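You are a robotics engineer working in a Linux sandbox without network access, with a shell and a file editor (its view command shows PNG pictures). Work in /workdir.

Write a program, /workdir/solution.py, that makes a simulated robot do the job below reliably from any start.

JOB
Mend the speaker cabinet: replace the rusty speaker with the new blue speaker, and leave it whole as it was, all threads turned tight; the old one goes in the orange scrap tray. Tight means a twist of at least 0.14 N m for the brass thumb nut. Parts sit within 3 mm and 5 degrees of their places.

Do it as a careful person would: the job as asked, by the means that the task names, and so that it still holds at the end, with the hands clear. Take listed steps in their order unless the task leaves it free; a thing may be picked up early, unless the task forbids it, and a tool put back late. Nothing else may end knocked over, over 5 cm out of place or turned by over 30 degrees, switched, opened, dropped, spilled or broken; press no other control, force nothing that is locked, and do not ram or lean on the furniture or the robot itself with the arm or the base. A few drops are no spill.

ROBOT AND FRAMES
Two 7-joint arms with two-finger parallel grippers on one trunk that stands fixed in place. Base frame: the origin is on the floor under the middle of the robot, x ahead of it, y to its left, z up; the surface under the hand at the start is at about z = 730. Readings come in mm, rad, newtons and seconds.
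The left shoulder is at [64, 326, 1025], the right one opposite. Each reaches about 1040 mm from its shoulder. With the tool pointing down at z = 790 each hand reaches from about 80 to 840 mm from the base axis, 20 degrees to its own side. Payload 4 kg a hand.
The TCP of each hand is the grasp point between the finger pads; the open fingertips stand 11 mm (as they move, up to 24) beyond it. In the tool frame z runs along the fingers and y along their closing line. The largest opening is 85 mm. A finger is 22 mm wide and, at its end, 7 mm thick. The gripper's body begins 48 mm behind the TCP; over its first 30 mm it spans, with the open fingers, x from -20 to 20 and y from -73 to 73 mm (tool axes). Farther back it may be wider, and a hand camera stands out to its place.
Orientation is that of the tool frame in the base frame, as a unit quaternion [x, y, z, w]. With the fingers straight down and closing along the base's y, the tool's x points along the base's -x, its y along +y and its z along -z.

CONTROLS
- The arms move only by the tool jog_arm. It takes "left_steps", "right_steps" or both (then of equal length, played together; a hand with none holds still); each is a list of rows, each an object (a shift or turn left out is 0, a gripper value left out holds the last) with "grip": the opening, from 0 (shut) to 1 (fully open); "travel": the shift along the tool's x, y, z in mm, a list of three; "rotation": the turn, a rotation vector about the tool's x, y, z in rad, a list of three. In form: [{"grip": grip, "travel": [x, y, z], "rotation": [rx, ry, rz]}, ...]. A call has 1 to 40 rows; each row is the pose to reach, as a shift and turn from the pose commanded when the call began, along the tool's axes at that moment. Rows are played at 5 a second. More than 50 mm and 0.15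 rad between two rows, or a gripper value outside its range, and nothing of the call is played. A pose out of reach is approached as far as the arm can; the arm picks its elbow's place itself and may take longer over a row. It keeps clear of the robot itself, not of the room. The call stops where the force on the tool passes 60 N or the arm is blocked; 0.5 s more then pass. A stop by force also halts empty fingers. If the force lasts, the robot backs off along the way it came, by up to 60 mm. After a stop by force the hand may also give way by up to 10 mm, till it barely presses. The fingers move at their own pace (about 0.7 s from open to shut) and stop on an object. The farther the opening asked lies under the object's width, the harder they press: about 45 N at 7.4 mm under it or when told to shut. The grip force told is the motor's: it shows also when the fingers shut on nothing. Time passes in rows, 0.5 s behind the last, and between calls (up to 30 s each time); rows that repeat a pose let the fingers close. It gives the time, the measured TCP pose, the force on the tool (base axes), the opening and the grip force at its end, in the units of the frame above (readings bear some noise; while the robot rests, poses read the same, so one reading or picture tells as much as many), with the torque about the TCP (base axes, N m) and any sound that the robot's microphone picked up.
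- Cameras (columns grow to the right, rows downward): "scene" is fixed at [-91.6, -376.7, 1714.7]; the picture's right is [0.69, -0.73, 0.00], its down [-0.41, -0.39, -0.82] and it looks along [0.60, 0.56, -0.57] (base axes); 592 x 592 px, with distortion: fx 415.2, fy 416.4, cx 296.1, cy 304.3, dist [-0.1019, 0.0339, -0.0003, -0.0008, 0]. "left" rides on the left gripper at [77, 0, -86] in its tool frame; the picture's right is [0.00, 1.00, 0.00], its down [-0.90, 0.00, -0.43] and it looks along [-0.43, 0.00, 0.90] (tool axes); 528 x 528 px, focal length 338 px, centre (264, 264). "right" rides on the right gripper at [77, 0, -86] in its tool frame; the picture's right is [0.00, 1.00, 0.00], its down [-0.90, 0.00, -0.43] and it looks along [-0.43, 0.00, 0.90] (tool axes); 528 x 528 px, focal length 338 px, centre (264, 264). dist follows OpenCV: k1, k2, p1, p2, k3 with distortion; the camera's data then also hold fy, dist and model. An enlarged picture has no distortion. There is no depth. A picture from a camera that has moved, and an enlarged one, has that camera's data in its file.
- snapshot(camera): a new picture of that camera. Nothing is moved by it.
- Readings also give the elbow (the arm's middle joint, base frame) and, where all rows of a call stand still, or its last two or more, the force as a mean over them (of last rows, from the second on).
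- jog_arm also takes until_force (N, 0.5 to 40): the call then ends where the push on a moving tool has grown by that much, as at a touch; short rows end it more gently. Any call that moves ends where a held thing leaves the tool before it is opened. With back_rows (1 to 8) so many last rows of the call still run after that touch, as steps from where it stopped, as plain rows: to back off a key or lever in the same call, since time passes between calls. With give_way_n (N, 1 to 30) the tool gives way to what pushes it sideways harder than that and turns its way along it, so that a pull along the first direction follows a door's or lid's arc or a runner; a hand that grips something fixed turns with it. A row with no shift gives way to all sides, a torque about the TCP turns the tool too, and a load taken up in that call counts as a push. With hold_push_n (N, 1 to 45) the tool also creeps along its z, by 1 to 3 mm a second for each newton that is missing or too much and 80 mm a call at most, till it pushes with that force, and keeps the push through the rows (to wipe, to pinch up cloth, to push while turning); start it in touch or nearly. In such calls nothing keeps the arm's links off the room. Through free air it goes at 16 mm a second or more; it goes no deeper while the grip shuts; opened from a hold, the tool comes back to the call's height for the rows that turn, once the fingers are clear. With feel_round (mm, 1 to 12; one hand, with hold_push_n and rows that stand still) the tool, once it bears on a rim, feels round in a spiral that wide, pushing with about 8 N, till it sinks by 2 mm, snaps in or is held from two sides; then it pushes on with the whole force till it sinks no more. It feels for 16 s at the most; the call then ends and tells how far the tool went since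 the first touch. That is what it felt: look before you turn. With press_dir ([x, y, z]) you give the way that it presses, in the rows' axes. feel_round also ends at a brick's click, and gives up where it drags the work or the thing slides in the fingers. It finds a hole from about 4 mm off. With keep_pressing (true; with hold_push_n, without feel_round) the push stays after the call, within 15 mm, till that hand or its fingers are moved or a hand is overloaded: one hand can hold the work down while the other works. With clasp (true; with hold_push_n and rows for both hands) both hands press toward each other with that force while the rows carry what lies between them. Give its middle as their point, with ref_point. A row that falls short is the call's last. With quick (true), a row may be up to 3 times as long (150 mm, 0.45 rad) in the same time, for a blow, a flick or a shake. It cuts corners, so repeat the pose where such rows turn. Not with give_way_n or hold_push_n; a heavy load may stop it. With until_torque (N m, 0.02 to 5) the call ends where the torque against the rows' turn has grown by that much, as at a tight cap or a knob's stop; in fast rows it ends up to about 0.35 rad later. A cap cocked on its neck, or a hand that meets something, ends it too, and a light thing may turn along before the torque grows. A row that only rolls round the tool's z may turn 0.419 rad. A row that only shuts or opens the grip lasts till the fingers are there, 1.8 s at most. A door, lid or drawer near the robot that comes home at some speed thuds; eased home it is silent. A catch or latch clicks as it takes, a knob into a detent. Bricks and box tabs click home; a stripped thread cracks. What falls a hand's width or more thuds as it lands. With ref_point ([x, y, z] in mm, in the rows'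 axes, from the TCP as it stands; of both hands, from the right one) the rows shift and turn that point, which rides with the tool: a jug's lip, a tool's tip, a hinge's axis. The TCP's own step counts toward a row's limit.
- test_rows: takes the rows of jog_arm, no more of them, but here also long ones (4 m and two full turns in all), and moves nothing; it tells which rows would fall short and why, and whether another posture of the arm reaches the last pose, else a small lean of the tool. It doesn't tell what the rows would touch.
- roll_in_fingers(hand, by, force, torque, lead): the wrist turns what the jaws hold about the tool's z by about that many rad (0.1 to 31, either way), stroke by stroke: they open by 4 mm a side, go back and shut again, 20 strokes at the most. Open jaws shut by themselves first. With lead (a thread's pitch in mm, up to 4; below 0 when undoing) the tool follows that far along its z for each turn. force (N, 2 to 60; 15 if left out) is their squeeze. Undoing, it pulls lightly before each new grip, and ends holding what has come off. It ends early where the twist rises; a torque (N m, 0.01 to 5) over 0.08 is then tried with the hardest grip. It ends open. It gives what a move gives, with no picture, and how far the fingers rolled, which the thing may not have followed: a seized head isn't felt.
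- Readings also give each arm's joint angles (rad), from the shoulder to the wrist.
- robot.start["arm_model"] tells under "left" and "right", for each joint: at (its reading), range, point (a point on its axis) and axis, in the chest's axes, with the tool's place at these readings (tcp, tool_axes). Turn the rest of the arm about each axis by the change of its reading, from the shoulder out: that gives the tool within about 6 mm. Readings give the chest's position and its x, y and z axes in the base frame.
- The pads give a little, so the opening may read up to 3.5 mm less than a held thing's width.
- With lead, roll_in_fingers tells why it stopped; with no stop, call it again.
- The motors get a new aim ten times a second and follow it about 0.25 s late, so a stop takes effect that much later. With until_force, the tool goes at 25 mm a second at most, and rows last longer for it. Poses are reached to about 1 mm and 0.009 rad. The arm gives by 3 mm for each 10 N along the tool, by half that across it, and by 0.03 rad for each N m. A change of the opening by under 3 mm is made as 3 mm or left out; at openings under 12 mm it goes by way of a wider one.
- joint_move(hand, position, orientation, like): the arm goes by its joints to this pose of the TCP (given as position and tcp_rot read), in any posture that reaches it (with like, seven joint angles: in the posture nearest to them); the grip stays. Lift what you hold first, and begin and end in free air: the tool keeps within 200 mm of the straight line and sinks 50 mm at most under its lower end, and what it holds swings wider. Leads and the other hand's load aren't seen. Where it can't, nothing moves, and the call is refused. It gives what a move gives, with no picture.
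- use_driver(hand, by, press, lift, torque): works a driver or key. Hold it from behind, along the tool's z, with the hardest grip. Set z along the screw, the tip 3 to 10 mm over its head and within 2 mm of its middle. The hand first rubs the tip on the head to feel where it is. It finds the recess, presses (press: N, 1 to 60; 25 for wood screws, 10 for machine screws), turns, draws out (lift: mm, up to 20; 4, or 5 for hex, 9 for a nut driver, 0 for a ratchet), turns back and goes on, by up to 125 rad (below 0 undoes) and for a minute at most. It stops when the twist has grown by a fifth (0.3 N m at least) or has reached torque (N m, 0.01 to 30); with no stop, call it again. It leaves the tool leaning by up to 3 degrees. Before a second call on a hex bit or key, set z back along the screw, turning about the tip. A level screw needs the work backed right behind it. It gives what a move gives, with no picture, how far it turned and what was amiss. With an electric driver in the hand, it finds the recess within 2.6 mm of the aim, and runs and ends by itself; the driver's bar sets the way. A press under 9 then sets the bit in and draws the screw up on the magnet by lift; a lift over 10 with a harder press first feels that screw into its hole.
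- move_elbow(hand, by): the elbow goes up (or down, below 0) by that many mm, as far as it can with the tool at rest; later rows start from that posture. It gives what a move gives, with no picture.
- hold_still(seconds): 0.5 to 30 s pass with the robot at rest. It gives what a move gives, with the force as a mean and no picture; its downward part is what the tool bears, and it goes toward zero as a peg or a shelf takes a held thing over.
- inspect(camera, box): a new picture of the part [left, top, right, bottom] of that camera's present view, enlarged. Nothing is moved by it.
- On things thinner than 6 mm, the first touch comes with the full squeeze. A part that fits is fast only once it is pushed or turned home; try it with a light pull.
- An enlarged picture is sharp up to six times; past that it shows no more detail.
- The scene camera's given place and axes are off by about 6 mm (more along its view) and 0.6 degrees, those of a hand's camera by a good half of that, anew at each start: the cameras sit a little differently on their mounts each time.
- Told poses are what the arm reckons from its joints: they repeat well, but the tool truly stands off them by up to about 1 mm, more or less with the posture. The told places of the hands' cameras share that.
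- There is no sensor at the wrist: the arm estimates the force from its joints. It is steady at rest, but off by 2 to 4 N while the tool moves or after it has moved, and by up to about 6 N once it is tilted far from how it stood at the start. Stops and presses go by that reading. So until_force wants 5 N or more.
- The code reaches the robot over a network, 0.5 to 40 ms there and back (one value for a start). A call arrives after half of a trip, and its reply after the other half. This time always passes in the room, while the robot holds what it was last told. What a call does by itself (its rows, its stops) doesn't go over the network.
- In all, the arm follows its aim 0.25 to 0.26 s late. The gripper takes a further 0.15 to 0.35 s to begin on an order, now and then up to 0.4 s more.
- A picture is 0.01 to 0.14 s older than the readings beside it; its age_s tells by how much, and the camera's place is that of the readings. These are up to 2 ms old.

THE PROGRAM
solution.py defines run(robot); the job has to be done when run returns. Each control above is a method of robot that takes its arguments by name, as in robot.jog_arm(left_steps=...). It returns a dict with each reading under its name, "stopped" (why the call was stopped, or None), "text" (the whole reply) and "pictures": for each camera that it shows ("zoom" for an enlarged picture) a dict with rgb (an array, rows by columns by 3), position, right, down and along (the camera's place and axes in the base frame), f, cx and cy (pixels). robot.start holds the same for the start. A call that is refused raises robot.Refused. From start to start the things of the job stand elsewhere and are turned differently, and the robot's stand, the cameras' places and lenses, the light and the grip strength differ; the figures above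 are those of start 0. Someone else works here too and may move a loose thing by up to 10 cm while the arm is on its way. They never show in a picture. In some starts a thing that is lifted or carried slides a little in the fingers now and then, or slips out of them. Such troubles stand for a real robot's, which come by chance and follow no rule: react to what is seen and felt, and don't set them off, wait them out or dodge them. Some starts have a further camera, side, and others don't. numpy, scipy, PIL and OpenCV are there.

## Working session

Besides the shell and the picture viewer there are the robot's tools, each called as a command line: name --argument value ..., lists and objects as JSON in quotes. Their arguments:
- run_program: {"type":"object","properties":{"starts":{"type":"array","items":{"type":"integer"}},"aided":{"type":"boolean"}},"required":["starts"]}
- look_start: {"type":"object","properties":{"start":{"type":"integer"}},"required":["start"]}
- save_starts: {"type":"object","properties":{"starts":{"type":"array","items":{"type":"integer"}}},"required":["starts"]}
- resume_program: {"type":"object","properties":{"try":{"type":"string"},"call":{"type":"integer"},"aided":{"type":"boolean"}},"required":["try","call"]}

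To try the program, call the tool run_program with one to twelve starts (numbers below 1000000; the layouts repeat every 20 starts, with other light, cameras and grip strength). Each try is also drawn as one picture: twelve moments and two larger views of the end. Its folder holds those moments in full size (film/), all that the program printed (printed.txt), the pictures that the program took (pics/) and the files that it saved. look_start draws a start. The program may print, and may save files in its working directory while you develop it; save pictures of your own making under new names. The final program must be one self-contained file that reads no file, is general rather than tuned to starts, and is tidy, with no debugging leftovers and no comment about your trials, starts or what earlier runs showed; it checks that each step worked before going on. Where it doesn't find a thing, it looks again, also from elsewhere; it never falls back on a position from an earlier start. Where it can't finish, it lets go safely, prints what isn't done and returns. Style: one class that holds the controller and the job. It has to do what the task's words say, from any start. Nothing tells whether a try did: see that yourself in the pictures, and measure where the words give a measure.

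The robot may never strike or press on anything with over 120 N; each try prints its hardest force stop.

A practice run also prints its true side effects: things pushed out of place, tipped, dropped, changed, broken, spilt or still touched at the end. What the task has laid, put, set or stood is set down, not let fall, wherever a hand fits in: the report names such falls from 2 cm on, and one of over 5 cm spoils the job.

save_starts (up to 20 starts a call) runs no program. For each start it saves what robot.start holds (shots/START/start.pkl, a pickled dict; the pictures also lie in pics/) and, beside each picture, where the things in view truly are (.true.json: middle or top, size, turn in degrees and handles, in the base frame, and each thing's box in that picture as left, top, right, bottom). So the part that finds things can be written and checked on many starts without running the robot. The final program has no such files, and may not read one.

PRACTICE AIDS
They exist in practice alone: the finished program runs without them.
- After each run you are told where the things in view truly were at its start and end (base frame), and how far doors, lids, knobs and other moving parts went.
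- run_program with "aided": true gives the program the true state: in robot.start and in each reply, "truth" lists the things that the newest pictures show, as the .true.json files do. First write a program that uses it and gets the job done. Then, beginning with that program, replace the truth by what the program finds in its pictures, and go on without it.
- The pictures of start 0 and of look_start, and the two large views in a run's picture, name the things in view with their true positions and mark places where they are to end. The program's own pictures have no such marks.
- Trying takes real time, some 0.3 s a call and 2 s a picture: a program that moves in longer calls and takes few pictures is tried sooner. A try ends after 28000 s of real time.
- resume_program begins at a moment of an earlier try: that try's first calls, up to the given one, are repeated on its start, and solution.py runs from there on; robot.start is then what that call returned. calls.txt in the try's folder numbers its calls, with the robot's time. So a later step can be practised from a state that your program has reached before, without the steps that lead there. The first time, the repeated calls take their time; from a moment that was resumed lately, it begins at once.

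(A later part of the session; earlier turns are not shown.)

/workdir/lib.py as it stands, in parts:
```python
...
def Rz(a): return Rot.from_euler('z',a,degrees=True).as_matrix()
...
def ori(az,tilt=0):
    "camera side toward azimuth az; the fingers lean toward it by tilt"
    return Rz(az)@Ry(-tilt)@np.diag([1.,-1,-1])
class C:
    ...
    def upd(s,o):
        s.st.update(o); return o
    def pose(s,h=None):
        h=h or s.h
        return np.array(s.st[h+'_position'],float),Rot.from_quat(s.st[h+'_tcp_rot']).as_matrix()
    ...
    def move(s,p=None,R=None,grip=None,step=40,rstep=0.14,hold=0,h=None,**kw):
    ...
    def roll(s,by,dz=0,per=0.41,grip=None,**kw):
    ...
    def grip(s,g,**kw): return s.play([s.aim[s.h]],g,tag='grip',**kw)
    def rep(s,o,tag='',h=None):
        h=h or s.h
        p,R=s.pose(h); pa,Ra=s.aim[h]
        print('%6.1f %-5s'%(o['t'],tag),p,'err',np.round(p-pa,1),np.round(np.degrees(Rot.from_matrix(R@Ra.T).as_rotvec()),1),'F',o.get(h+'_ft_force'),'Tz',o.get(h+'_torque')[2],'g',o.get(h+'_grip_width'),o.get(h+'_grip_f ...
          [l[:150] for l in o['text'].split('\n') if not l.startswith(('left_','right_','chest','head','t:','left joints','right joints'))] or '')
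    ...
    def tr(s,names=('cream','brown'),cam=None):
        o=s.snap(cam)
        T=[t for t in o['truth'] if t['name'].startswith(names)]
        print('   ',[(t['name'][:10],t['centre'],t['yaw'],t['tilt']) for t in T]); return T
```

resume_program --try "003_start4" --call 20 --aided true

```text
start 4: the program ran to its end; ended at 125 s after 44 calls; force stops 0; side effects: cab nut0 is still touched; picture: runs/007_start4/film.png
truly, at the start (base frame, mm): new blue speaker middle [744.0, -128.0, 766.0], turned -31.0 degrees; brass thumb nut middle [632.0, 189.0, 774.0], turned -90.0 degrees; brass thumb nut middle [632.0, 91.0, 774.0], turned -90.0 degrees; brown back panel middle [681.0, 140.0, 818.0], turned -90.0 degrees; rusty speaker middle [681.0, 140.0, 782.0], turned -90.0 degrees; cab scrap top [568.0, -170.0, 746.0], turned -90.0 degrees; orange scrap tray middle [568.0, -170.0, 756.0], turned -90.0 degrees; cream speaker cabinet middle [670.0, 140.0, 779.0], turned -90.0 degrees; speaker cabinet work board middle [646.0, 140.0, 744.0], turned -90.0 degrees; black power plug middle [840.0, -130.0, 736.0], turned 0.0 degrees
truly, at the end (base frame, mm): new blue speaker middle [744.0, -128.0, 766.0], turned -31.0 degrees; brass thumb nut middle [631.0, 189.0, 779.0], turned -97.0 degrees; brass thumb nut middle [729.0, 189.0, 774.0], turned -90.0 degrees; brass thumb nut middle [631.0, 91.0, 774.0], turned -90.0 degrees; brass thumb nut middle [729.0, 91.0, 774.0], turned -90.0 degrees; brown back panel middle [700.0, 425.0, 757.0], turned -90.0 degrees; rusty speaker middle [680.0, 140.0, 782.0], turned -90.0 degrees; cab scrap top [568.0, -170.0, 746.0], turned -90.0 degrees; cream speaker cabinet middle [669.0,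 140.0, 779.0], turned -90.0 degrees; speaker cabinet work board middle [646.0, 140.0, 744.0], turned -90.0 degrees; purple jack plug middle [840.0, 422.0, 736.0], turned -180.0 degrees; speaker cabinet leaflet middle [972.0, 120.0, 863.0], turned -88.0 degrees; purple jack plug middle [882.0, 422.0, 736.0], turned 180.0 degrees; orange scrap tray middle [568.0, -170.0, 756.0], turned -90.0 degrees; black power plug middle [840.0, -130.0, 736.0], turned 0.0 degrees; black power plug middle [882.0, -130.0, 736.0], turned 0.0 degrees
 -0.1  0. ] [-0.1  0.1 -0.5] F [-0.6, 0.3, 0.4] Tz -0.03 g 30.2 0.0 q4,7 1.25 2.328 
  97.4 grip  [631.  189.2 796.2] err [ 0.   0.2 -0.4] [ 0.   0.1 -0.2] F [-0.4, 1.4, 1.1] Tz -0.05 g 18.7 18.4 q4,7 1.25 2.323 
 102.8 roll  [630.7 189.5 797.1] err [-0.3  0.5 -0.2] [-0.1  0.1  0.2] F [0.2, 2.5, -0.2] Tz -0.01 g 18.0 17.5 q4,7 1.302 -2.021 
 103.7 move  [630.7 189.4 797.1] err [-0.3  0.4 -5.2] [-0.1  0.1  0.2] F [3.2, 2.2, -8.3] Tz 0.01 g 18.0 17.2 q4,7 1.302 -2.023 
 104.4 move  [630.7 189.4 797.1] err [-0.3  0.4 -0.2] [-0.1  0.1  0.2] F [0.5, 2.4, -0.2] Tz 0.01 g 18.0 16.5 q4,7 1.302 -2.025 
 105.5 grip  [631.  188.2 797.1] err [ 0.  -0.8 -0.2] [-0.1  0.1 -0.1] F [0.1, -0.7, 0.1] Tz 0.02 g 30.2 0.0 q4,7 1.3 -2.019 
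    [('brass thum', [631.0, 189.0, 778.0], -17.0, 0), ('brass thum', [729.0, 189.0, 774.0], -90.0, 0), ('brass thum', [631.0, 91.0, 774.0], -90.0, 0), ('brass thum', [729.0, 91.0, 774.0], -90.0, 0)]
 110.6 roll  [630.8 188.4 797.2] err [-0.2 -0.6 -0.1] [ 0.   0.1 -0.4] F [0.8, -1.2, -0.6] Tz -0.09 g 30.2 0.1 q4,7 1.25 2.313 
 111.8 grip  [630.8 189.1 796.9] err [-0.2  0.1 -0.4] [ 0.1  0.1 -0.3] F [0.3, -0.6, -0.3] Tz -0.08 g 18.7 18.8 q4,7 1.25 2.313 
 116.9 roll  [630.9 188.9 798.4] err [-0.1 -0.1  0.4] [0.1 0.1 0.1] F [0.4, 1.1, 1.0] Tz -0.09 g 18.0 17.1 q4,7 1.299 -2.075 
 117.8 move  [630.5 189.  802.5] err [-0.5  0.  -0.5] [ 0.1  0.2 -0.2] F [-0.4, -0.4, -1.1] Tz -0.23 g 18.0 16.8 q4,7 1.295 -2.075 
 119.1 move  [630.3 188.5 822.9] err [-0.7 -0.5 -0.1] [ 0.1  0.1 -0.2] F [0.4, -1.4, -1.5] Tz 0.04 g 18.0 17.1 q4,7 1.281 -2.091 
    [('brass thum', [631.0, 188.0, 804.0], -63.0, 1), ('brass thum', [729.0, 189.0, 774.0], -90.0, 0), ('brass thum', [631.0, 91.0, 774.0], -90.0, 0), ('brass thum', [729.0, 91.0, 774.0], -90.0, 0)]
 120.1 roll  [631.2 188.  823.5] err [ 0.2 -1.   0.5] [-0.3  0.4 -0.4] F [-0.7, -1.1, -1.1] Tz -0.05 g 18.0 16.9 q4,7 1.265 -1.702 
 123.5 move  [631.2 189.6 797.7] err [0. 0. 0.] [0. 0. 0.] F [0.2, -0.2, 1.0] Tz 0.19 g 18.0 17.0 q4,7 1.286 -1.689 ["stopped in row 14 (left hand): the force on the tool changed by as much as was asked; the commanded pose now lies on the row's line, as far along as t"]
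 124.6 still [631.1 189.6 797.7] err [-0.1  0.   0. ] [ 0.1 -0.1 -0. ] F [1.8, 0.7, 0.5] Tz 0.16 g 18.0 16.4 q4,7 1.286 -1.689 
    [('brass thum', [631.0, 189.0, 779.0], -97.0, 0), ('brass thum', [729.0, 189.0, 774.0], -90.0, 0), ('brass thum', [631.0, 91.0, 774.0], -90.0, 0), ('brass thum', [729.0, 91.0, 774.0], -90.0, 0)]
```

```bash
cd /workdir; head -30 runs/007_start4/printed.txt | cut -c1-220; tail -3 runs/007_start4/calls.txt
```

```text
  26.3 move  [630.8 188.9 850.2] err [-0.2 -0.1  0.2] [-0.1  0.4 -0. ] F [0.4, -0.3, 0.0] Tz -0.19 g 31.3 0.0 q4,7 1.216 1.218 
  29.1 move  [630.7 188.6 792.8] err [-0.3 -0.4 -0.2] [-0.1  0.6 -0. ] F [0.4, 0.0, 1.2] Tz -0.13 g 31.3 0.0 q4,7 1.264 1.206 
  31.0 roll  [630.5 188.7 792.2] err [-0.5 -0.3 -0.8] [-0.1  0.3 -0.5] F [0.1, -0.6, -0.1] Tz 0.1 g 31.3 0.1 q4,7 1.253 2.4 
  32.3 grip  [630.6 189.3 793.4] err [-0.4  0.3  0.4] [ 0.   0.2 -0.4] F [-0.1, 0.3, 0.4] Tz 0.07 g 19.4 21.9 q4,7 1.253 2.4 
  37.5 roll  [630.2 190.  793.4] err [-0.8  1.  -0.3] [-0.1  0.1 -0. ] F [-0.2, 2.2, -0.1] Tz -0.12 g 18.0 18.1 q4,7 1.306 -2.054 
  38.6 grip  [630.  188.7 793.9] err [-1.  -0.3  0.2] [-0.1  0.1 -0. ] F [-0.8, -0.3, -0.7] Tz -0.19 g 30.2 0.0 q4,7 1.304 -2.058 
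    [('brass thum', [631.0, 189.0, 775.0], -153.0, 0), ('brass thum', [729.0, 189.0, 774.0], -90.0, 0), ('brass thum', [631.0, 91.0, 774.0], -90.0, 0), ('brass thum', [729.0, 91.0, 774.0], -90.0, 0)]
  43.8 roll  [631.1 189.2 794.3] err [0.1 0.2 0.6] [-0.1  0.2 -0.5] F [-0.4, -1.2, -0.2] Tz 0.06 g 30.2 0.0 q4,7 1.248 2.339 
  45.0 grip  [630.1 189.3 794. ] err [-0.9  0.3  0.3] [ 0.   0.2 -0.4] F [0.0, -0.3, 0.8] Tz 0.04 g 18.7 18.7 q4,7 1.251 2.335 
  50.2 roll  [630.6 189.6 794.6] err [-0.4  0.6  0.2] [-0.2  0.1 -0. ] F [2.3, 1.6, 0.7] Tz -0.06 g 18.0 17.2 q4,7 1.307 -2.073 
  51.3 grip  [630.4 188.1 794.8] err [-0.6 -0.9  0.4] [ 0.1  0.1 -0. ] F [-0.2, 0.2, 0.2] Tz 0.04 g 30.2 0.2 q4,7 1.302 -2.084 
  56.5 roll  [630.  189.  794.3] err [-1.   0.  -0.1] [ 0.1  0.1 -0.3] F [-1.2, -1.1, -0.1] Tz 0.0 g 30.2 0.1 q4,7 1.255 2.353 
  57.6 grip  [630.  189.2 794.2] err [-1.   0.2 -0.2] [ 0.2  0.2 -0.2] F [-1.1, -1.0, 0.6] Tz 0.03 g 18.7 18.7 q4,7 1.255 2.354 
  62.9 roll  [630.5 189.8 794.7] err [-0.5  0.8 -0.4] [ 0.2  0.2 -0. ] F [0.8, 1.3, 0.0] Tz 0.05 g 18.0 17.0 q4,7 1.302 -2.108 
  64.0 grip  [630.6 188.5 794.8] err [-0.4 -0.5 -0.3] [0.  0.1 0.1] F [0.5, -0.7, -0.2] Tz -0.03 g 30.2 0.2 q4,7 1.3 -2.112 
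  69.2 roll  [631.  189.7 795.1] err [ 0.   0.7 -0. ] [ 0.   0.2 -0.3] F [0.3, -0.2, 0.6] Tz -0.19 g 30.2 0.0 q4,7 1.251 2.375 
  70.6 grip  [630.  189.4 795.1] err [-1.   0.4 -0. ] [ 0.1  0.2 -0.2] F [0.4, 1.8, 0.8] Tz -0.19 g 18.7 19.1 q4,7 1.255 2.37 
  75.8 roll  [630.7 189.6 795.8] err [-0.3  0.6 -0. ] [-0.1  0.1 -0. ] F [1.5, 3.1, 0.3] Tz -0.09 g 18.0 17.2 q4,7 1.302 -2.044 
  76.9 grip  [630.7 188.5 795.9] err [-0.3 -0.5  0.1] [-0.1  0.1  0.1] F [0.5, -0.4, -0.1] Tz -0.24 g 30.2 0.1 q4,7 1.302 -2.049 
    [('brass thum', [631.0, 189.0, 777.0], 73.0, 0), ('brass thum', [729.0, 189.0, 774.0], -90.0, 0), ('brass thum', [631.0, 91.0, 774.0], -90.0, 0), ('brass thum', [729.0, 91.0, 774.0], -90.0, 0)]
  82.1 roll  [630.9 189.4 795.6] err [-0.1  0.4 -0.2] [ 0.   0.1 -0.6] F [-0.4, -0.4, -0.5] Tz -0.02 g 30.2 0.2 q4,7 1.251 2.278 
  83.2 grip  [630.6 189.3 795.8] err [-0.4  0.3 -0. ] [ 0.   0.1 -0.2] F [-0.3, 1.0, 0.6] Tz 0.0 g 18.7 19.0 q4,7 1.251 2.271 
  88.3 roll  [630.6 189.6 796.4] err [-0.4  0.6 -0.2] [-0.2  0.2  0.1] F [0.7, 2.9, 0.0] Tz -0.12 g 18.0 17.3 q4,7 1.304 -2.037 
  89.3 move  [630.6 189.6 796.4] err [-0.4  0.6 -5.2] [-0.1  0.1  0.1] F [3.5, 2.4, -8.1] Tz -0.1 g 18.0 16.7 q4,7 1.302 -2.04 
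  90.0 move  [630.6 189.6 796.4] err [-0.4  0.6 -0.2] [-0.   0.3  0.2] F [0.8, 3.0, -0.1] Tz -0.1 g 18.0 16.8 q4,7 1.3 -2.04 
  91.1 grip  [630.7 188.5 796.7] err [-0.3 -0.5  0.1] [-0.1  0.1 -0.2] F [0.6, -0.5, 0.2] Tz -0.1 g 30.2 0.0 q4,7 1.299 -2.037 
    [('brass thum', [631.0, 189.0, 777.0], 28.0, 0), ('brass thum', [729.0, 189.0, 774.0], -90.0, 0), ('brass thum', [631.0, 91.0, 774.0], -90.0, 0), ('brass thum', [729.0, 91.0, 774.0], -90.0, 0)]
  96.3 roll  [630.9 188.9 796.6] err [-0.1 -0.1  0. ] [-0.1  0.1 -0.5] F [-0.6, 0.3, 0.4] Tz -0.03 g 30.2 0.0 q4,7 1.25 2.328 
  97.4 grip  [631.  189.2 796.2] err [ 0.   0.2 -0.4] [ 0.   0.1 -0.2] F [-0.4, 1.4, 1.1] Tz -0.05 g 18.7 18.4 q4,7 1.25 2.323 
 102.8 roll  [630.7 189.5 797.1] err [-0.3  0.5 -0.2] [-0.1  0.1  0.2] F [0.2, 2.5, -0.2] Tz -0.01 g 18.0 17.5 q4,7 1.302 -2.021 
62 123.5 s jog_arm
63 124.6 s hold_still
64 124.6 s snapshot
```

```bash
cd /workdir; cat > body.py <<'E'
def run(robot):
    c=C(robot); cy=140
    c.move([631,189,c.pose()[0][2]-2.5],ori(-90)@Rz(np.degrees(Rot.from_matrix(ori(-90).T@c.pose()[1]).as_euler('zyx')[0])))
    c.roll(-0.6)
    for i in range(8):
        o=c.roll(5.4,dz=0.69,until_torque=0.3); print(o['left_torque'])
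        c.grip(0.36)
        c.tr(('brass',))
        if o['stopped']: break
        c.roll(-5.4)
        c.grip(0.16)
    c.roll(-2)
    for tq in (0.18,0.25,0.35,0.5,0.8):
        o=c.upd(robot.roll_in_fingers(hand='left',by=1.5,force=20,torque=tq,lead=0.8)); c.rep(o,'rif'); print(o['text'].split('\n')[-6:])
        c.tr(('brass','cream'))
E
cat lib.py body.py > solution.py
```

```text
(no output)
```

resume_program --try "007_start4" --call 64 --aided true

```text
start 4: the program ran to its end; ended at 272 s after 46 calls; force stops 0; side effects: cab rusty is still touched; picture: runs/008_start4/film.png
truly, at the start (base frame, mm): new blue speaker middle [744.0, -128.0, 766.0], turned -31.0 degrees; brass thumb nut middle [632.0, 189.0, 774.0], turned -90.0 degrees; brass thumb nut middle [632.0, 91.0, 774.0], turned -90.0 degrees; brown back panel middle [681.0, 140.0, 818.0], turned -90.0 degrees; rusty speaker middle [681.0, 140.0, 782.0], turned -90.0 degrees; cab scrap top [568.0, -170.0, 746.0], turned -90.0 degrees; orange scrap tray middle [568.0, -170.0, 756.0], turned -90.0 degrees; cream speaker cabinet middle [670.0, 140.0, 779.0], turned -90.0 degrees; speaker cabinet work board middle [646.0, 140.0, 744.0], turned -90.0 degrees; black power plug middle [840.0, -130.0, 736.0], turned 0.0 degrees
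truly, at the end (base frame, mm): new blue speaker middle [744.0, -128.0, 766.0], turned -31.0 degrees; brass thumb nut middle [631.0, 189.0, 774.0], turned -129.0 degrees; brass thumb nut middle [729.0, 189.0, 774.0], turned -90.0 degrees; brass thumb nut middle [631.0, 91.0, 774.0], turned -90.0 degrees; brass thumb nut middle [729.0, 91.0, 774.0], turned -90.0 degrees; brown back panel middle [700.0, 425.0, 757.0], turned -90.0 degrees; rusty speaker middle [680.0, 140.0, 782.0], turned -90.0 degrees; cab scrap top [568.0, -170.0, 746.0], turned -90.0 degrees; cream speaker cabinet middle [669.0, 140.0, 779.0], turned -90.0 degrees; speaker cabinet work board middle [646.0, 140.0, 744.0], turned -90.0 degrees; purple jack plug middle [840.0, 422.0, 736.0], turned -180.0 degrees; speaker cabinet leaflet middle [972.0, 120.0, 863.0], turned -88.0 degrees; purple jack plug middle [882.0, 422.0, 736.0], turned 180.0 degrees; orange scrap tray middle [568.0, -170.0, 756.0], turned -90.0 degrees; black power plug middle [840.0, -130.0, 736.0], turned 0.0 degrees; black power plug middle [882.0, -130.0, 736.0], turned 0.0 degrees
tion: [0.0, -0.0, 1024.8]', 'chest axes: [[1.0, 0.0, 0.0], [0.0, 1.0, 0.0], [0.0, 0.0, 1.0]]', 'head pan, tilt: [0.033, 0.962]', 'fingers rolled: 0.017', 'strokes: 2', 'stopped: the twist at the wrist rose to the torque asked for']
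    [('brass thum', [631.0, 189.0, 774.0], -115.0, 0), ('brass thum', [729.0, 189.0, 774.0], -90.0, 0), ('brass thum', [631.0, 91.0, 774.0], -90.0, 0), ('brass thum', [729.0, 91.0, 774.0], -90.0, 0), ('cream spea', [669.0, 140.0, 779.0], -90.0, 0)]
 249.2 rif   [630.4 190.  790. ] err [-0.6  1.  -1.1] [  0.    0.1 -38.6] F [0.3, -1.4, 0.0] Tz 0.05 g 26.6 0.0 q4,7 1.302 1.244 ['fingers rolled: 0.017', 'strokes: 2', 'stopped: the twist at the wrist rose to the torque asked for']
['chest position: [0.0, -0.0, 1024.8]', 'chest axes: [[1.0, 0.0, 0.0], [0.0, 1.0, 0.0], [0.0, 0.0, 1.0]]', 'head pan, tilt: [0.033, 0.962]', 'fingers rolled: 0.017', 'strokes: 2', 'stopped: the twist at the wrist rose to the torque asked for']
    [('brass thum', [631.0, 189.0, 774.0], -126.0, 0), ('brass thum', [729.0, 189.0, 774.0], -90.0, 0), ('brass thum', [631.0, 91.0, 774.0], -90.0, 0), ('brass thum', [729.0, 91.0, 774.0], -90.0, 0), ('cream spea', [669.0, 140.0, 779.0], -90.0, 0)]
 257.2 rif   [632.6 189.4 790.7] err [ 1.6  0.4 -0.4] [ 2.00e-01  1.00e-01 -1.24e+02] F [0.9, 1.6, 1.6] Tz 0.13 g 28.1 0.1 q4,7 1.271 2.248 ['fingers rolled: 1.501', 'strokes: 2']
['right_elbow: [126.2, -411.9, 1432.1]', 'chest position: [0.0, -0.0, 1024.8]', 'chest axes: [[1.0, 0.0, 0.0], [0.0, 1.0, 0.0], [0.0, 0.0, 1.0]]', 'head pan, tilt: [0.033, 0.962]', 'fingers rolled: 1.501', 'strokes: 2']
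    [('brass thum', [631.0, 189.0, 774.0], -128.0, 0), ('brass thum', [729.0, 189.0, 774.0], -90.0, 0), ('brass thum', [631.0, 91.0, 774.0], -90.0, 0), ('brass thum', [729.0, 91.0, 774.0], -90.0, 0), ('cream spea', [669.0, 140.0, 779.0], -90.0, 0)]
 272.0 rif   [631.  189.1 791.9] err [0.  0.1 0.8] [ 5.0e-01  1.0e-01 -1.5e+02] F [1.0, -0.2, 2.0] Tz -0.1 g 28.1 0.1 q4,7 1.278 2.557 ['fingers rolled: 1.501', 'strokes: 2']
['right_elbow: [126.2, -411.9, 1432.1]', 'chest position: [0.0, -0.0, 1024.8]', 'chest axes: [[1.0, 0.0, 0.0], [0.0, 1.0, 0.0], [0.0, 0.0, 1.0]]', 'head pan, tilt: [0.033, 0.962]', 'fingers rolled: 1.501', 'strokes: 2']
    [('brass thum', [631.0, 189.0, 774.0], -129.0, 0), ('brass thum', [729.0, 189.0, 774.0], -90.0, 0), ('brass thum', [631.0, 91.0, 774.0], -90.0, 0), ('brass thum', [729.0, 91.0, 774.0], -90.0, 0), ('cream spea', [669.0, 140.0, 779.0], -90.0, 0)]
```

```bash
cd /workdir; cat runs/008_start4/printed.txt | sed "s/, ('brass thum', \[729.*//" | cut -c1-260 | head -42
```

```text
 125.3 move  [631.3 189.4 797.7] err [0.3 0.4 2.5] [ 0.   0.3 -0. ] F [0.8, 1.1, 3.7] Tz 0.17 g 18.0 16.9 q4,7 1.286 -1.689 
 126.3 roll  [631.2 188.9 797.3] err [ 0.2 -0.1  2.1] [ 0.   0.1 -0.1] F [0.9, 1.2, 3.8] Tz 0.04 g 19.1 20.3 q4,7 1.3 -2.079 
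 131.3 roll  [630.  188.8 795.9] err [-1.  -0.2  1.4] [ 0.  -0.2  0. ] F [0.3, 0.7, 3.5] Tz -0.1 g 18.4 16.7 q4,7 1.26 2.087 
[0.19, -0.09, -0.1]
 132.4 grip  [629.9 188.1 794.4] err [-1.1 -0.9 -0.1] [ 0.  -0.2  0. ] F [0.5, -0.5, 0.9] Tz 0.05 g 30.2 0.1 q4,7 1.262 2.086 
    [('brass thum', [631.0, 189.0, 778.0], -54.0, 0)
 138.2 roll  [630.2 188.9 794.5] err [-0.8 -0.1 -0. ] [0.  0.1 0.1] F [-0.1, -1.9, 0.6] Tz -0.05 g 30.2 0.1 q4,7 1.304 -2.138 
 140.1 grip  [630.4 189.3 794.6] err [-0.6  0.3  0.1] [ 0.1 -0.   0.1] F [2.4, -0.1, 0.6] Tz -0.07 g 18.7 18.5 q4,7 1.306 -2.14 
 145.7 roll  [630.7 188.9 793.8] err [-0.3 -0.1 -0. ] [ 0.  -0.2  0.1] F [0.8, 1.2, 0.6] Tz 0.05 g 18.0 16.6 q4,7 1.26 2.068 
[0.19, -0.25, 0.05]
 146.9 grip  [629.9 188.  794. ] err [-1.1 -1.   0.2] [ 0.  -0.2  0.1] F [-0.1, 0.2, 0.5] Tz 0.03 g 30.2 0.0 q4,7 1.262 2.066 
    [('brass thum', [631.0, 189.0, 777.0], -11.0, 0)
 151.9 roll  [630.3 187.9 794.1] err [-0.7 -1.1  0.3] [-0.1 -0.1  0.1] F [-0.7, -1.3, -0.3] Tz 0.11 g 30.2 0.1 q4,7 1.309 -2.108 
 153.1 grip  [631.3 188.9 794. ] err [ 0.3 -0.1  0.2] [-0.1 -0.2  0.3] F [1.3, -0.5, 0.2] Tz 0.15 g 18.4 18.2 q4,7 1.309 -2.112 
 158.0 roll  [631.3 189.  793.1] err [ 0.3  0.  -0. ] [ 0.3 -0.3  0. ] F [3.5, 1.2, -1.0] Tz -0.01 g 18.0 17.2 q4,7 1.257 2.061 
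[0.01, -0.22, -0.01]
 159.1 grip  [630.1 187.9 793.3] err [-0.9 -1.1  0.2] [ 0.2  0.2 -0.1] F [1.2, -0.9, -0.9] Tz -0.08 g 30.2 0.1 q4,7 1.248 2.066 
    [('brass thum', [631.0, 189.0, 777.0], 34.0, 0)
 164.9 roll  [630.6 189.2 793. ] err [-0.4  0.2 -0.1] [-0.  -0.1  0.1] F [0.6, -0.7, -1.2] Tz -0.03 g 30.2 0.0 q4,7 1.311 -2.03 
 166.7 grip  [630.7 189.3 793. ] err [-0.3  0.3 -0.1] [ 0.1 -0.1  0.1] F [3.1, 0.9, -1.2] Tz -0.03 g 18.7 18.5 q4,7 1.311 -2.03 
 171.8 roll  [630.6 189.  792.4] err [-0.4  0.  -0. ] [ 0.2 -0.2  0. ] F [2.9, 0.0, 0.5] Tz -0.22 g 18.0 17.1 q4,7 1.265 2.196 
[0.34, -0.18, -0.22]
 172.9 grip  [630.1 188.2 792.6] err [-0.9 -0.8  0.2] [-0.2  0.1  0. ] F [0.5, -1.3, 0.5] Tz 0.04 g 30.2 0.0 q4,7 1.257 2.206 
    [('brass thum', [631.0, 189.0, 776.0], 79.0, 0)
 178.0 roll  [629.9 188.1 792.5] err [-1.1 -0.9  0.1] [ 0.1 -0.1 -0.1] F [0.5, 0.3, -0.2] Tz -0.12 g 30.2 0.0 q4,7 1.314 -2.011 
 179.1 grip  [630.9 189.  792.4] err [-0.1  0.  -0. ] [ 0.1 -0.3 -0.1] F [1.9, 0.6, 0.1] Tz 0.18 g 18.7 18.4 q4,7 1.312 -2.011 
 184.0 roll  [630.7 188.8 791.6] err [-0.3 -0.2 -0.1] [ 0.  -0.3 -0.3] F [2.1, 1.9, 1.0] Tz -0.09 g 18.0 16.4 q4,7 1.265 2.175 
[0.12, -0.12, -0.09]
 185.2 grip  [629.6 188.3 792. ] err [-1.4 -0.7  0.3] [0.1 0.2 0.1] F [-0.2, -0.4, 1.1] Tz 0.08 g 30.2 0.0 q4,7 1.257 2.175 
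    [('brass thum', [631.0, 189.0, 775.0], 124.0, 0)
 190.4 roll  [629.4 188.4 791.5] err [-1.6 -0.6 -0.2] [-0.  -0.1 -0.1] F [-0.2, -1.8, -0.3] Tz -0.15 g 30.2 0.0 q4,7 1.311 -2.133 
 191.7 grip  [630.9 189.2 791.8] err [-0.1  0.2  0.1] [-0.  -0.  -0.1] F [1.2, -0.3, 0.0] Tz -0.1 g 18.7 18.3 q4,7 1.306 -2.135 
 197.4 roll  [631.  188.8 791. ] err [ 0.  -0.2 -0.1] [ 0.2 -0.1  0.1] F [1.3, 1.2, 0.0] Tz 0.06 g 18.0 17.1 q4,7 1.255 2.068 
[0.09, -0.32, 0.06]
 198.5 grip  [629.5 187.9 792. ] err [-1.5 -1.1  0.9] [-0.3 -0.   0. ] F [-1.5, 0.3, 1.2] Tz -0.22 g 29.9 0.1 q4,7 1.264 2.068 
    [('brass thum', [631.0, 189.0, 775.0], 169.0, 0)
 203.6 roll  [629.8 188.5 791.6] err [-1.2 -0.5  0.5] [ 0.1 -0.   0.2] F [0.3, -0.8, 0.1] Tz -0.01 g 30.2 0.0 q4,7 1.309 -2.11 
 204.7 grip  [630.7 188.9 791.3] err [-0.3 -0.1  0.2] [ 0.1 -0.   0.2] F [2.6, 0.8, 0.2] Tz -0.06 g 18.7 18.6 q4,7 1.307 -2.11 
 210.3 roll  [630.1 187.8 790.7] err [-0.9 -1.2 -0.4] [0.1 0.  0. ] F [-1.3, -1.1, 0.6] Tz 0.0 g 18.4 18.2 q4,7 1.267 1.805 ['stopped in row 14 (left hand): the torque grew by the amount asked; the commanded pose is now the measured one']
[0.15, -0.23, 0.0]
 211.6 grip  [631.2 188.4 791.1] err [ 0.2 -0.6  0. ] [ 0.1 -0.1  0.1] F [-1.1, 0.8, 0.8] Tz 0.15 g 30.2 0.0 q4,7 1.264 1.806 
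    [('brass thum', [631.0, 189.0, 774.0], -109.0, 0)
```

```bash
cd /workdir; cat runs/008_start4/printed.txt | sed "s/, ('brass thum', \[729.*//" | grep -v "^\['" | cut -c1-260 | tail -n +43; cat runs/008_start4/calls.txt | tail -12
```

```text
 213.6 roll  [630.2 187.3 790.2] err [-0.8 -1.7 -0.9] [-0.  -0.1  0.3] F [-0.8, -1.5, -0.7] Tz -0.04 g 30.2 0.1 q4,7 1.309 0.677 
 226.1 rif   [630.7 189.5 790.4] err [-0.3  0.5 -0.7] [  0.1  -0.  -20.6] F [0.0, -0.7, -1.0] Tz -0.01 g 28.8 0.1 q4,7 1.304 0.986 ['fingers rolled: 0.314', 'strokes: 2', 'stopped: the twist at the wrist rose to the torque asked for']
    [('brass thum', [631.0, 189.0, 774.0], -111.0, 0)
 237.6 rif   [630.5 189.8 790.2] err [-0.5  0.8 -0.9] [ -0.   -0.  -24.4] F [-0.7, -1.6, -0.3] Tz 0.09 g 27.7 0.1 q4,7 1.304 1.038 ['fingers rolled: 0.017', 'strokes: 2', 'stopped: the twist at the wrist rose to the torque asked for']
    [('brass thum', [631.0, 189.0, 774.0], -115.0, 0)
 249.2 rif   [630.4 190.  790. ] err [-0.6  1.  -1.1] [  0.    0.1 -38.6] F [0.3, -1.4, 0.0] Tz 0.05 g 26.6 0.0 q4,7 1.302 1.244 ['fingers rolled: 0.017', 'strokes: 2', 'stopped: the twist at the wrist rose to the torque asked for']
    [('brass thum', [631.0, 189.0, 774.0], -126.0, 0)
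 257.2 rif   [632.6 189.4 790.7] err [ 1.6  0.4 -0.4] [ 2.00e-01  1.00e-01 -1.24e+02] F [0.9, 1.6, 1.6] Tz 0.13 g 28.1 0.1 q4,7 1.271 2.248 ['fingers rolled: 1.501', 'strokes: 2']
    [('brass thum', [631.0, 189.0, 774.0], -128.0, 0)
 272.0 rif   [631.  189.1 791.9] err [0.  0.1 0.8] [ 5.0e-01  1.0e-01 -1.5e+02] F [1.0, -0.2, 2.0] Tz -0.1 g 28.1 0.1 q4,7 1.278 2.557 ['fingers rolled: 1.501', 'strokes: 2']
    [('brass thum', [631.0, 189.0, 774.0], -129.0, 0)
99 211.6 s snapshot
100 213.6 s jog_arm
101 226.1 s roll_in_fingers
102 226.1 s snapshot
103 237.6 s roll_in_fingers
104 237.6 s snapshot
105 249.2 s roll_in_fingers
106 249.2 s snapshot
107 257.2 s roll_in_fingers
108 257.2 s snapshot
109 272.0 s roll_in_fingers
110 272.0 s snapshot
```

View /workdir/runs/008_start4/film.png

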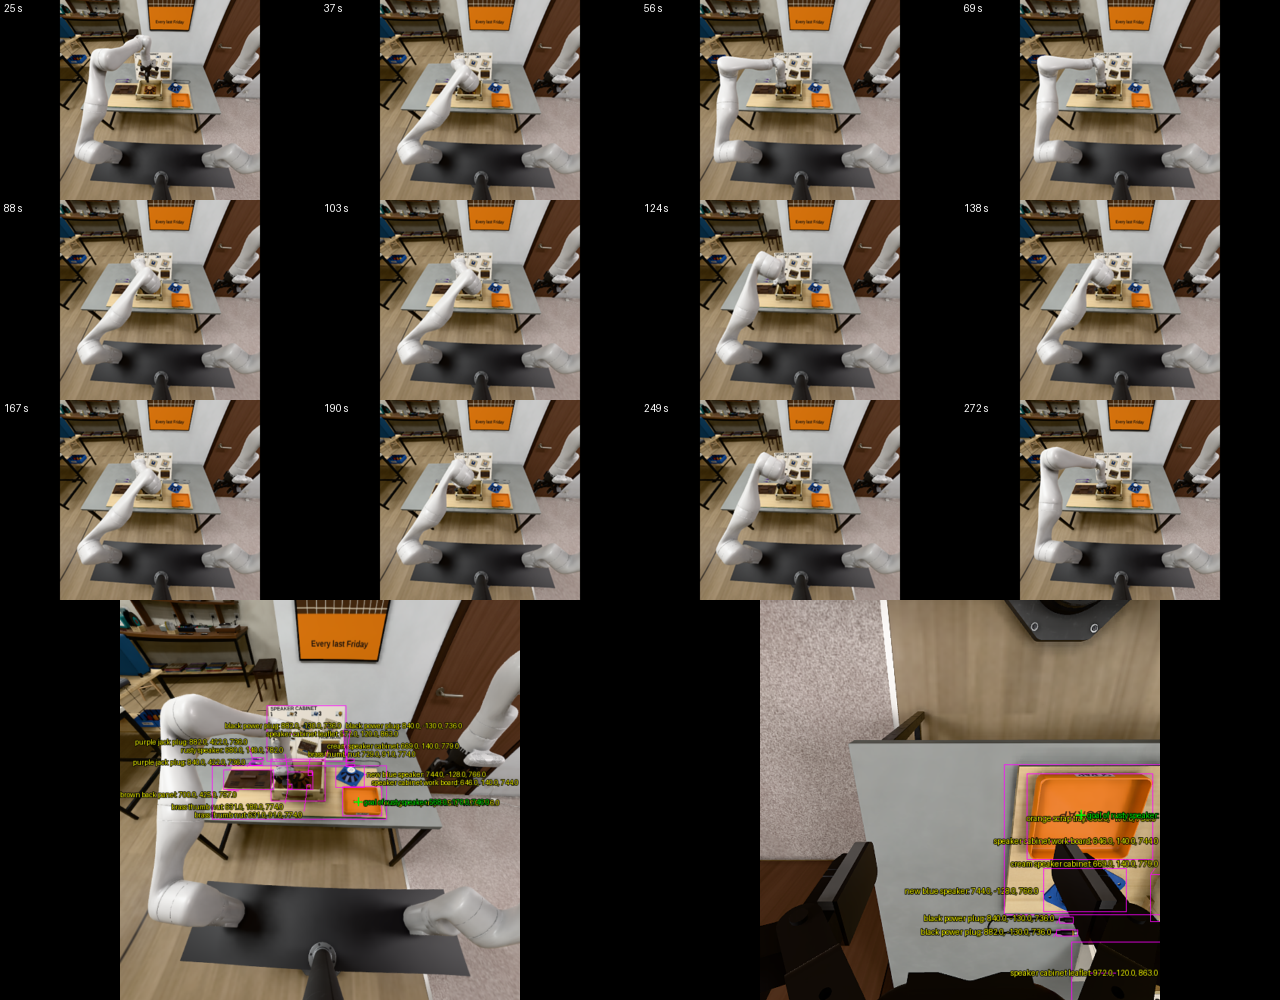

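```bash
cd /workdir; cat > lib.py <<'E'
import numpy as np, json
from scipy.spatial.transform import Rotation as Rot
def Rz(a): return Rot.from_euler('z',a,degrees=True).as_matrix()
def Ry(a): return Rot.from_euler('y',a,degrees=True).as_matrix()
def ori(az,tilt=0): return Rz(az)@Ry(-tilt)@np.diag([1.,-1,-1])
def wrap(a,p=360): return (a+p/2)%p-p/2
SH=np.array([60,330,1025.])
def stretch(p,az,tilt): return np.linalg.norm(np.array(p)-309.5*ori(az,tilt)[:,2]-SH)
def bearing(p): return np.degrees(np.arctan2(p[1]-SH[1],p[0]-SH[0]))
UP=np.array([0,0,1.])
class C:
    def __init__(s,robot,h='left'):
        s.r=robot; s.st=dict(robot.start); s.h=h
        if h+'_position' not in s.st: s.upd(robot.hold_still(seconds=0.5))
        s.sync(); s.az,s.tilt=s.angles()
    def upd(s,o):
        s.st.update(o); return o
    def pose(s,h=None):
        h=h or s.h
        return np.array(s.st[h+'_position'],float),Rot.from_quat(s.st[h+'_tcp_rot']).as_matrix()
    def angles(s):
        p,R=s.pose(); az=np.degrees(np.arctan2(R[0,1],-R[1,1])); b=bearing(p)
        return b+wrap(az-b),np.degrees(np.arcsin(R[2,0]))
    def sync(s): s.p,s.R=s.pose()
    def play(s,poses,grip=None,tag='',**kw):
        rows=[]; last=np.zeros(3)
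        for p,az,tilt in poses:
            w=Rot.from_matrix(s.R.T@ori(az,tilt)).as_rotvec()
            if np.linalg.norm(w-last)>2: w=w*(1-2*np.pi/np.linalg.norm(w))
            last=w
            row={'travel':(s.R.T@(p-s.p)).tolist(),'rotation':w.tolist()}
            if grip is not None: row['grip']=grip
            rows.append(row)
        o=s.upd(s.r.jog_arm(**{s.h+'_steps':rows},**kw))
        az0=s.az
        s.p,s.az,s.tilt=poses[-1]; s.R=ori(s.az,s.tilt)
        if o['stopped']:
            if 'measured one' in o['stopped']:
                s.sync(); s.az=s.angles()[0]
            else:
                d=poses[-1][0]-poses[0][0]; d=d/max(1e-6,np.linalg.norm(d))
                s.p=s.p+d*((s.pose()[0]-s.p)@d)
        s.rep(o,tag); return o
    def move(s,p=None,az=None,tilt=None,grip=None,step=45,rstep=8.2,hold=0,**kw):
        p=s.p if p is None else np.array(p,float); az=s.az if az is None else az; tilt=s.tilt if tilt is None else tilt
        n=int(max(1,np.ceil(np.linalg.norm(p-s.p)/step),np.ceil(np.hypot(az-s.az,tilt-s.tilt)/rstep)))
        poses=[(s.p+(p-s.p)*f,s.az+(az-s.az)*f,s.tilt+(tilt-s.tilt)*f) for f in np.minimum(1,np.arange(1,n+1+hold)/n)]
        for i in range(0,len(poses),20 if abs(az-s.az)>160 and rstep<10 else 40):
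            o=s.play(poses[i:i+(20 if abs(poses[-1][1]-poses[0][1])*n/max(1,n-1)>160 and rstep<10 else 40)],grip,'move',**kw)
            if o['stopped']: break
        return o
    def settle(s,tol=0.4,n=2):
        p=s.p.copy()
        for i in range(n):
            if np.linalg.norm((s.pose()[0]-p)[:2])<tol: break
            s.sync(); s.move(p)
    def turn(s,az,dz=0,pivot=0,**kw):
        "about the upright axis through the point pivot mm beyond the TCP"
        q=s.p+pivot*ori(s.az,s.tilt)[:,2]
        if s.tilt==0:
            by=-np.radians(az-s.az); n=int(np.ceil(abs(by)/0.41))
            rows=[{'travel':[0,0,-dz*(i+1)/n],'rotation':[0,0,by*(i+1)/n]} for i in range(n)]
            o=s.upd(s.r.jog_arm(**{s.h+'_steps':rows},**kw))
            s.p=s.p+dz*UP; s.az=az; s.R=s.R@Rz(np.degrees(by))
            if o['stopped']: s.sync(); s.az=s.angles()[0]
            s.rep(o,'roll'); return o
        n=int(np.ceil(abs(az-s.az)/8.2))
        return s.play([(q+dz*f*UP-pivot*ori(s.az+(az-s.az)*f,s.tilt)[:,2],s.az+(az-s.az)*f,s.tilt) for f in np.arange(1,n+1)/n],tag='swing',**kw)
    def grip(s,mm,**kw): return s.play([(s.p,s.az,s.tilt)],mm/85,tag='grip',**kw)
    def rep(s,o,tag=''):
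        h=s.h; p,R=s.pose()
        print('%6.1f %-5s'%(o['t'],tag),p,'%.0f/%.0f'%(s.az,s.tilt),'err',np.round(p-s.p,1),np.round(np.degrees(Rot.from_matrix(R@ori(s.az,s.tilt).T).as_rotvec()),1),'F',o.get(h+'_ft_force'),'Tz',o.get(h+'_torque')[2],'g',o.get(h+'_grip_width'),o.get(h+'_grip_force'),'q4,7',o[h+'_joint angles'][3],o[h+'_joint angles'][6],
          [l[:150] for l in o['text'].split('\n') if not l.startswith(('left_','right_','chest','head','t:','left joints','right joints'))] or '')
    def still(s,t=0.5):
        o=s.upd(s.r.hold_still(seconds=t)); s.rep(o,'still'); return o
    def keep(s,o,tag):
        import pickle
        s.k=getattr(s,'k',0)+1
        pic=list(o['pictures'].values())[0]
        pickle.dump(dict(pic=pic,pose=s.pose(),width=s.st[s.h+'_grip_width'],truth=o.get('truth')),open('v%03d_%s.pkl'%(s.k,tag),'wb'))
        s.T=o.get('truth',[]); return o
    def snap(s,tag,cam=None): return s.keep(s.r.snapshot(camera=cam or s.h),tag)
    def zoom(s,tag,box): return s.keep(s.r.inspect(camera=s.h,box=box),tag)
    def tr(s,name,near=None):
        T=[t for t in s.T if t['name'].startswith(name)]
        if near is not None: T.sort(key=lambda t:np.linalg.norm(np.array(t['centre'][:2])-near[:2]))
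        if not T: print('   not seen',name); return None,None
        t=T[0]; print('    true',t['name'],t['centre'],t['yaw'],t['tilt'])
        return np.array(t['centre']),t['yaw']
    def view(s,P,dist,az,tilt,grip=None):
        R=ori(az,tilt); look=R@np.array([-0.43,0,0.903])
        return s.move(np.array(P)-dist*look-R@np.array([77,0,-86.]),az,tilt,grip)
E
cat > body.py <<'E'
PIV=14
def nut_grasp(P):
    b=bearing(P)
    if stretch([P[0],P[1],802],0,0)<722: return 0,b-155,b+155
    ok=[d for d in range(0,90,2) if stretch([P[0],P[1],798],b+d,15)<716]
    return 15,b-max(ok),b+max(ok)
def nut_tcp(P,top,az,tilt):
    return np.array([P[0],P[1],top-4+tilt*0.15])-PIV*ori(az,tilt)[:,2]
def sp_tcp(P,top,az,tilt):
    t=np.radians(tilt)
    return np.array([P[0],P[1],top-15+10*np.cos(t)+11*np.sin(t)])-10*ori(az,tilt)[:,2]
def plan(A,ta,B,tb,dyaws):
    best=None
    for tilt in (0,15,25,35,45):
        for d in dyaws:
            for az in range(-200,160,5):
                if max(abs(az-bearing(A)),abs(az+d-bearing(B)))>(140 if tilt==0 else 100): continue
                s=max(stretch(sp_tcp(P,t,a,tilt),a,tilt) for P,t,a in ((A,ta,az),(A,885,az),(B,tb,az+d),(B,885,az+d)))
                if s<718 and (best is None or s<best[0]): best=(s,az,az+d,tilt)
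        if best: return best
def run(robot):
    c=C(robot)
    robot.joint_move(hand='right',position=[330,-540,1080],orientation=c.st['right_tcp_rot'])
    q=Rot.from_matrix(ori(-20,25)).as_quat().tolist()
    o=c.upd(robot.joint_move(hand='left',position=[600,60,1080],orientation=q,like=[0.4,0.3,0,1.2,0,1.2,0]))
    c.sync(); c.az,c.tilt=-20,25; c.rep(o,'joint'); print(o['left_joint angles'])
    c.snap('survey'); c.tr('new'); c.tr('orange')
    C0,_=c.tr('brown'); C0[2]=817
    for az,tilt,d in ((-25,25,260),(-115,0,200),(-175,0,190),(-90,0,150),(0,0,190),(90,0,190)):
        c.view(C0,d,az,tilt); c.still(); c.snap('calib')
    c.move([C0[0],C0[1],875],90,0,grip=0.45); c.settle(); c.snap('panel_hover')
    c.move([C0[0],C0[1],848]); c.move([C0[0],C0[1],830],step=3,until_force=5); c.still()
    c.move([C0[0],C0[1],843]); c.grip(0); c.snap('panel_grip')
    for i in range(5):
        c.move(c.p+6*UP,step=2)
        if c.pose()[0][2]>846: break
    c.move([C0[0],C0[1],862]); c.snap('panel_held'); c.tr('brown')
    PK=np.array([715,C0[1]+285,0])
    c.move(PK+862*UP,step=30); c.move(PK+792*UP,step=30); c.snap('panel_held'); c.tr('brown')
    c.move(PK+770*UP,step=3,until_force=5); c.grip(40); c.move(PK+870*UP)
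    c.view([C0[0],C0[1],780],230,-25,25,grip=1); c.snap('inside')
    nuts=[c.tr('brass',C0+d)[0] for d in ([-49,49,0],[49,49,0],[-49,-49,0],[49,-49,0])]
    parks=[np.array([590,C0[1]+190+60*i,0.]) for i in range(4)][::-1]
    for P,K in zip(nuts,parks):
        tilt,lo,hi=nut_grasp(P); mid=(lo+hi)/2; print('nut',P,tilt,lo,hi)
        c.move(nut_tcp(P,860,lo,tilt),lo,tilt,grip=0.38)
        c.move(nut_tcp(P,822,lo,tilt)); c.zoom('nut_hover',[164,180,364,380]); P=c.tr('brass',P)[0]
        c.move(nut_tcp(P,786,lo,tilt),step=10,until_force=8)
        turned=0
        while turned<360*9:
            c.grip(13); c.turn(hi,(hi-lo)/360*0.8,PIV); turned+=hi-lo
            if turned>360*5.6:
                p=c.p.copy(); z=c.pose()[0][2]; c.move(p+5*UP,step=2.5)
                if c.pose()[0][2]-z>3: break
                c.move(p)
            c.grip(29); c.turn(lo,0,PIV)
        print('turns',turned/360)
        c.grip(0); c.move(c.p+30*UP); c.zoom('nut_held',[164,180,364,380]); c.tr('brass',c.p)
        c.move(nut_tcp(P,852,hi,tilt))
        c.move(nut_tcp(K,852,0,tilt),0); c.move(nut_tcp(K,776,0,tilt)); c.zoom('nut_held',[164,180,364,380]); c.tr('brass',c.p)
        c.move(nut_tcp(K,756,0,tilt),step=3,until_force=5); c.grip(32); c.move(nut_tcp(K,860,0,tilt))
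    c.view([C0[0],C0[1],780],230,-25,25,grip=1); c.snap('old'); A,ya=c.tr('rusty')
    c.view([568,C0[1]-310,760],300,-45,30); c.snap('tray'); B,yb=c.tr('orange')
    s,a0,a1,tilt=plan(A,806,B,794,[wrap(yb-ya,90)+k*90 for k in (-1,0,1)]); print('plan',s,a0,a1,tilt)
    c.move(sp_tcp(A,860,a0,tilt),a0,tilt); c.snap('old_hover'); A,ya=c.tr('rusty')
    c.move(sp_tcp(A,806,a0,tilt),step=10,until_force=8); c.grip(0); c.snap('old_grip')
    for i in range(4): c.move(c.p+6*UP,step=2)
    c.move(sp_tcp(A,880,a0,tilt),step=20); c.snap('old_held'); c.tr('rusty')
    c.move(sp_tcp(B,880,a1,tilt),a1,step=25); c.move(sp_tcp(B,830,a1,tilt),step=25); c.snap('old_held'); c.tr('rusty')
    c.move(sp_tcp(B,785,a1,tilt),step=4,until_force=6); c.grip(85); c.move(sp_tcp(B,880,a1,tilt)); c.snap('old_done'); c.tr('rusty')
    c.view([C0[0],C0[1],765],200,-25,25); c.still(); c.snap('studs'); c.zoom('studs',[130,130,398,398]); K,_=c.tr('cream'); B=K+[11,0,0]
    c.view([740,C0[1]-280,760],300,-35,40); c.snap('new'); A,ya=c.tr('new')
    s,a0,a1,tilt=plan(A,790,B,806,[wrap(-90-ya,90)+k*90 for k in (-1,0,1)]); print('plan',s,a0,a1,tilt)
    c.move(sp_tcp(A,860,a0,tilt),a0,tilt); c.snap('new_hover'); A,y2=c.tr('new'); a1-=wrap(y2-ya,90)
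    c.move(sp_tcp(A,790,a0,tilt),step=10,until_force=8); c.grip(0); c.snap('new_grip')
    c.move(sp_tcp(A,880,a0,tilt),step=20); c.snap('new_held'); c.tr('new')
    c.move(sp_tcp(B,880,a1,tilt),a1,step=25); c.move(sp_tcp(B,840,a1,tilt),step=20); c.settle(); c.snap('new_held'); A,y2=c.tr('new')
    c.move(c.p+[B[0]-A[0],B[1]-A[1],-12],a1-wrap(y2+90,90)); c.settle(); c.snap('new_held'); c.tr('new')
    c.move(c.p-30*UP,step=2,until_force=6); c.still(); c.snap('new_down'); c.tr('new')
    for i in range(3): c.move(c.p-5*UP,step=2)
    c.move(c.p+15*UP); c.move(c.p+4*UP); c.move(c.p-4*UP); c.grip(85); c.move(c.p+70*UP)
    c.view([C0[0],C0[1],765],200,-25,25); c.still(); c.snap('new_in'); c.zoom('new_in',[130,130,398,398]); c.tr('new')
E
cat lib.py body.py > solution.py
```

```text
(no output)
```

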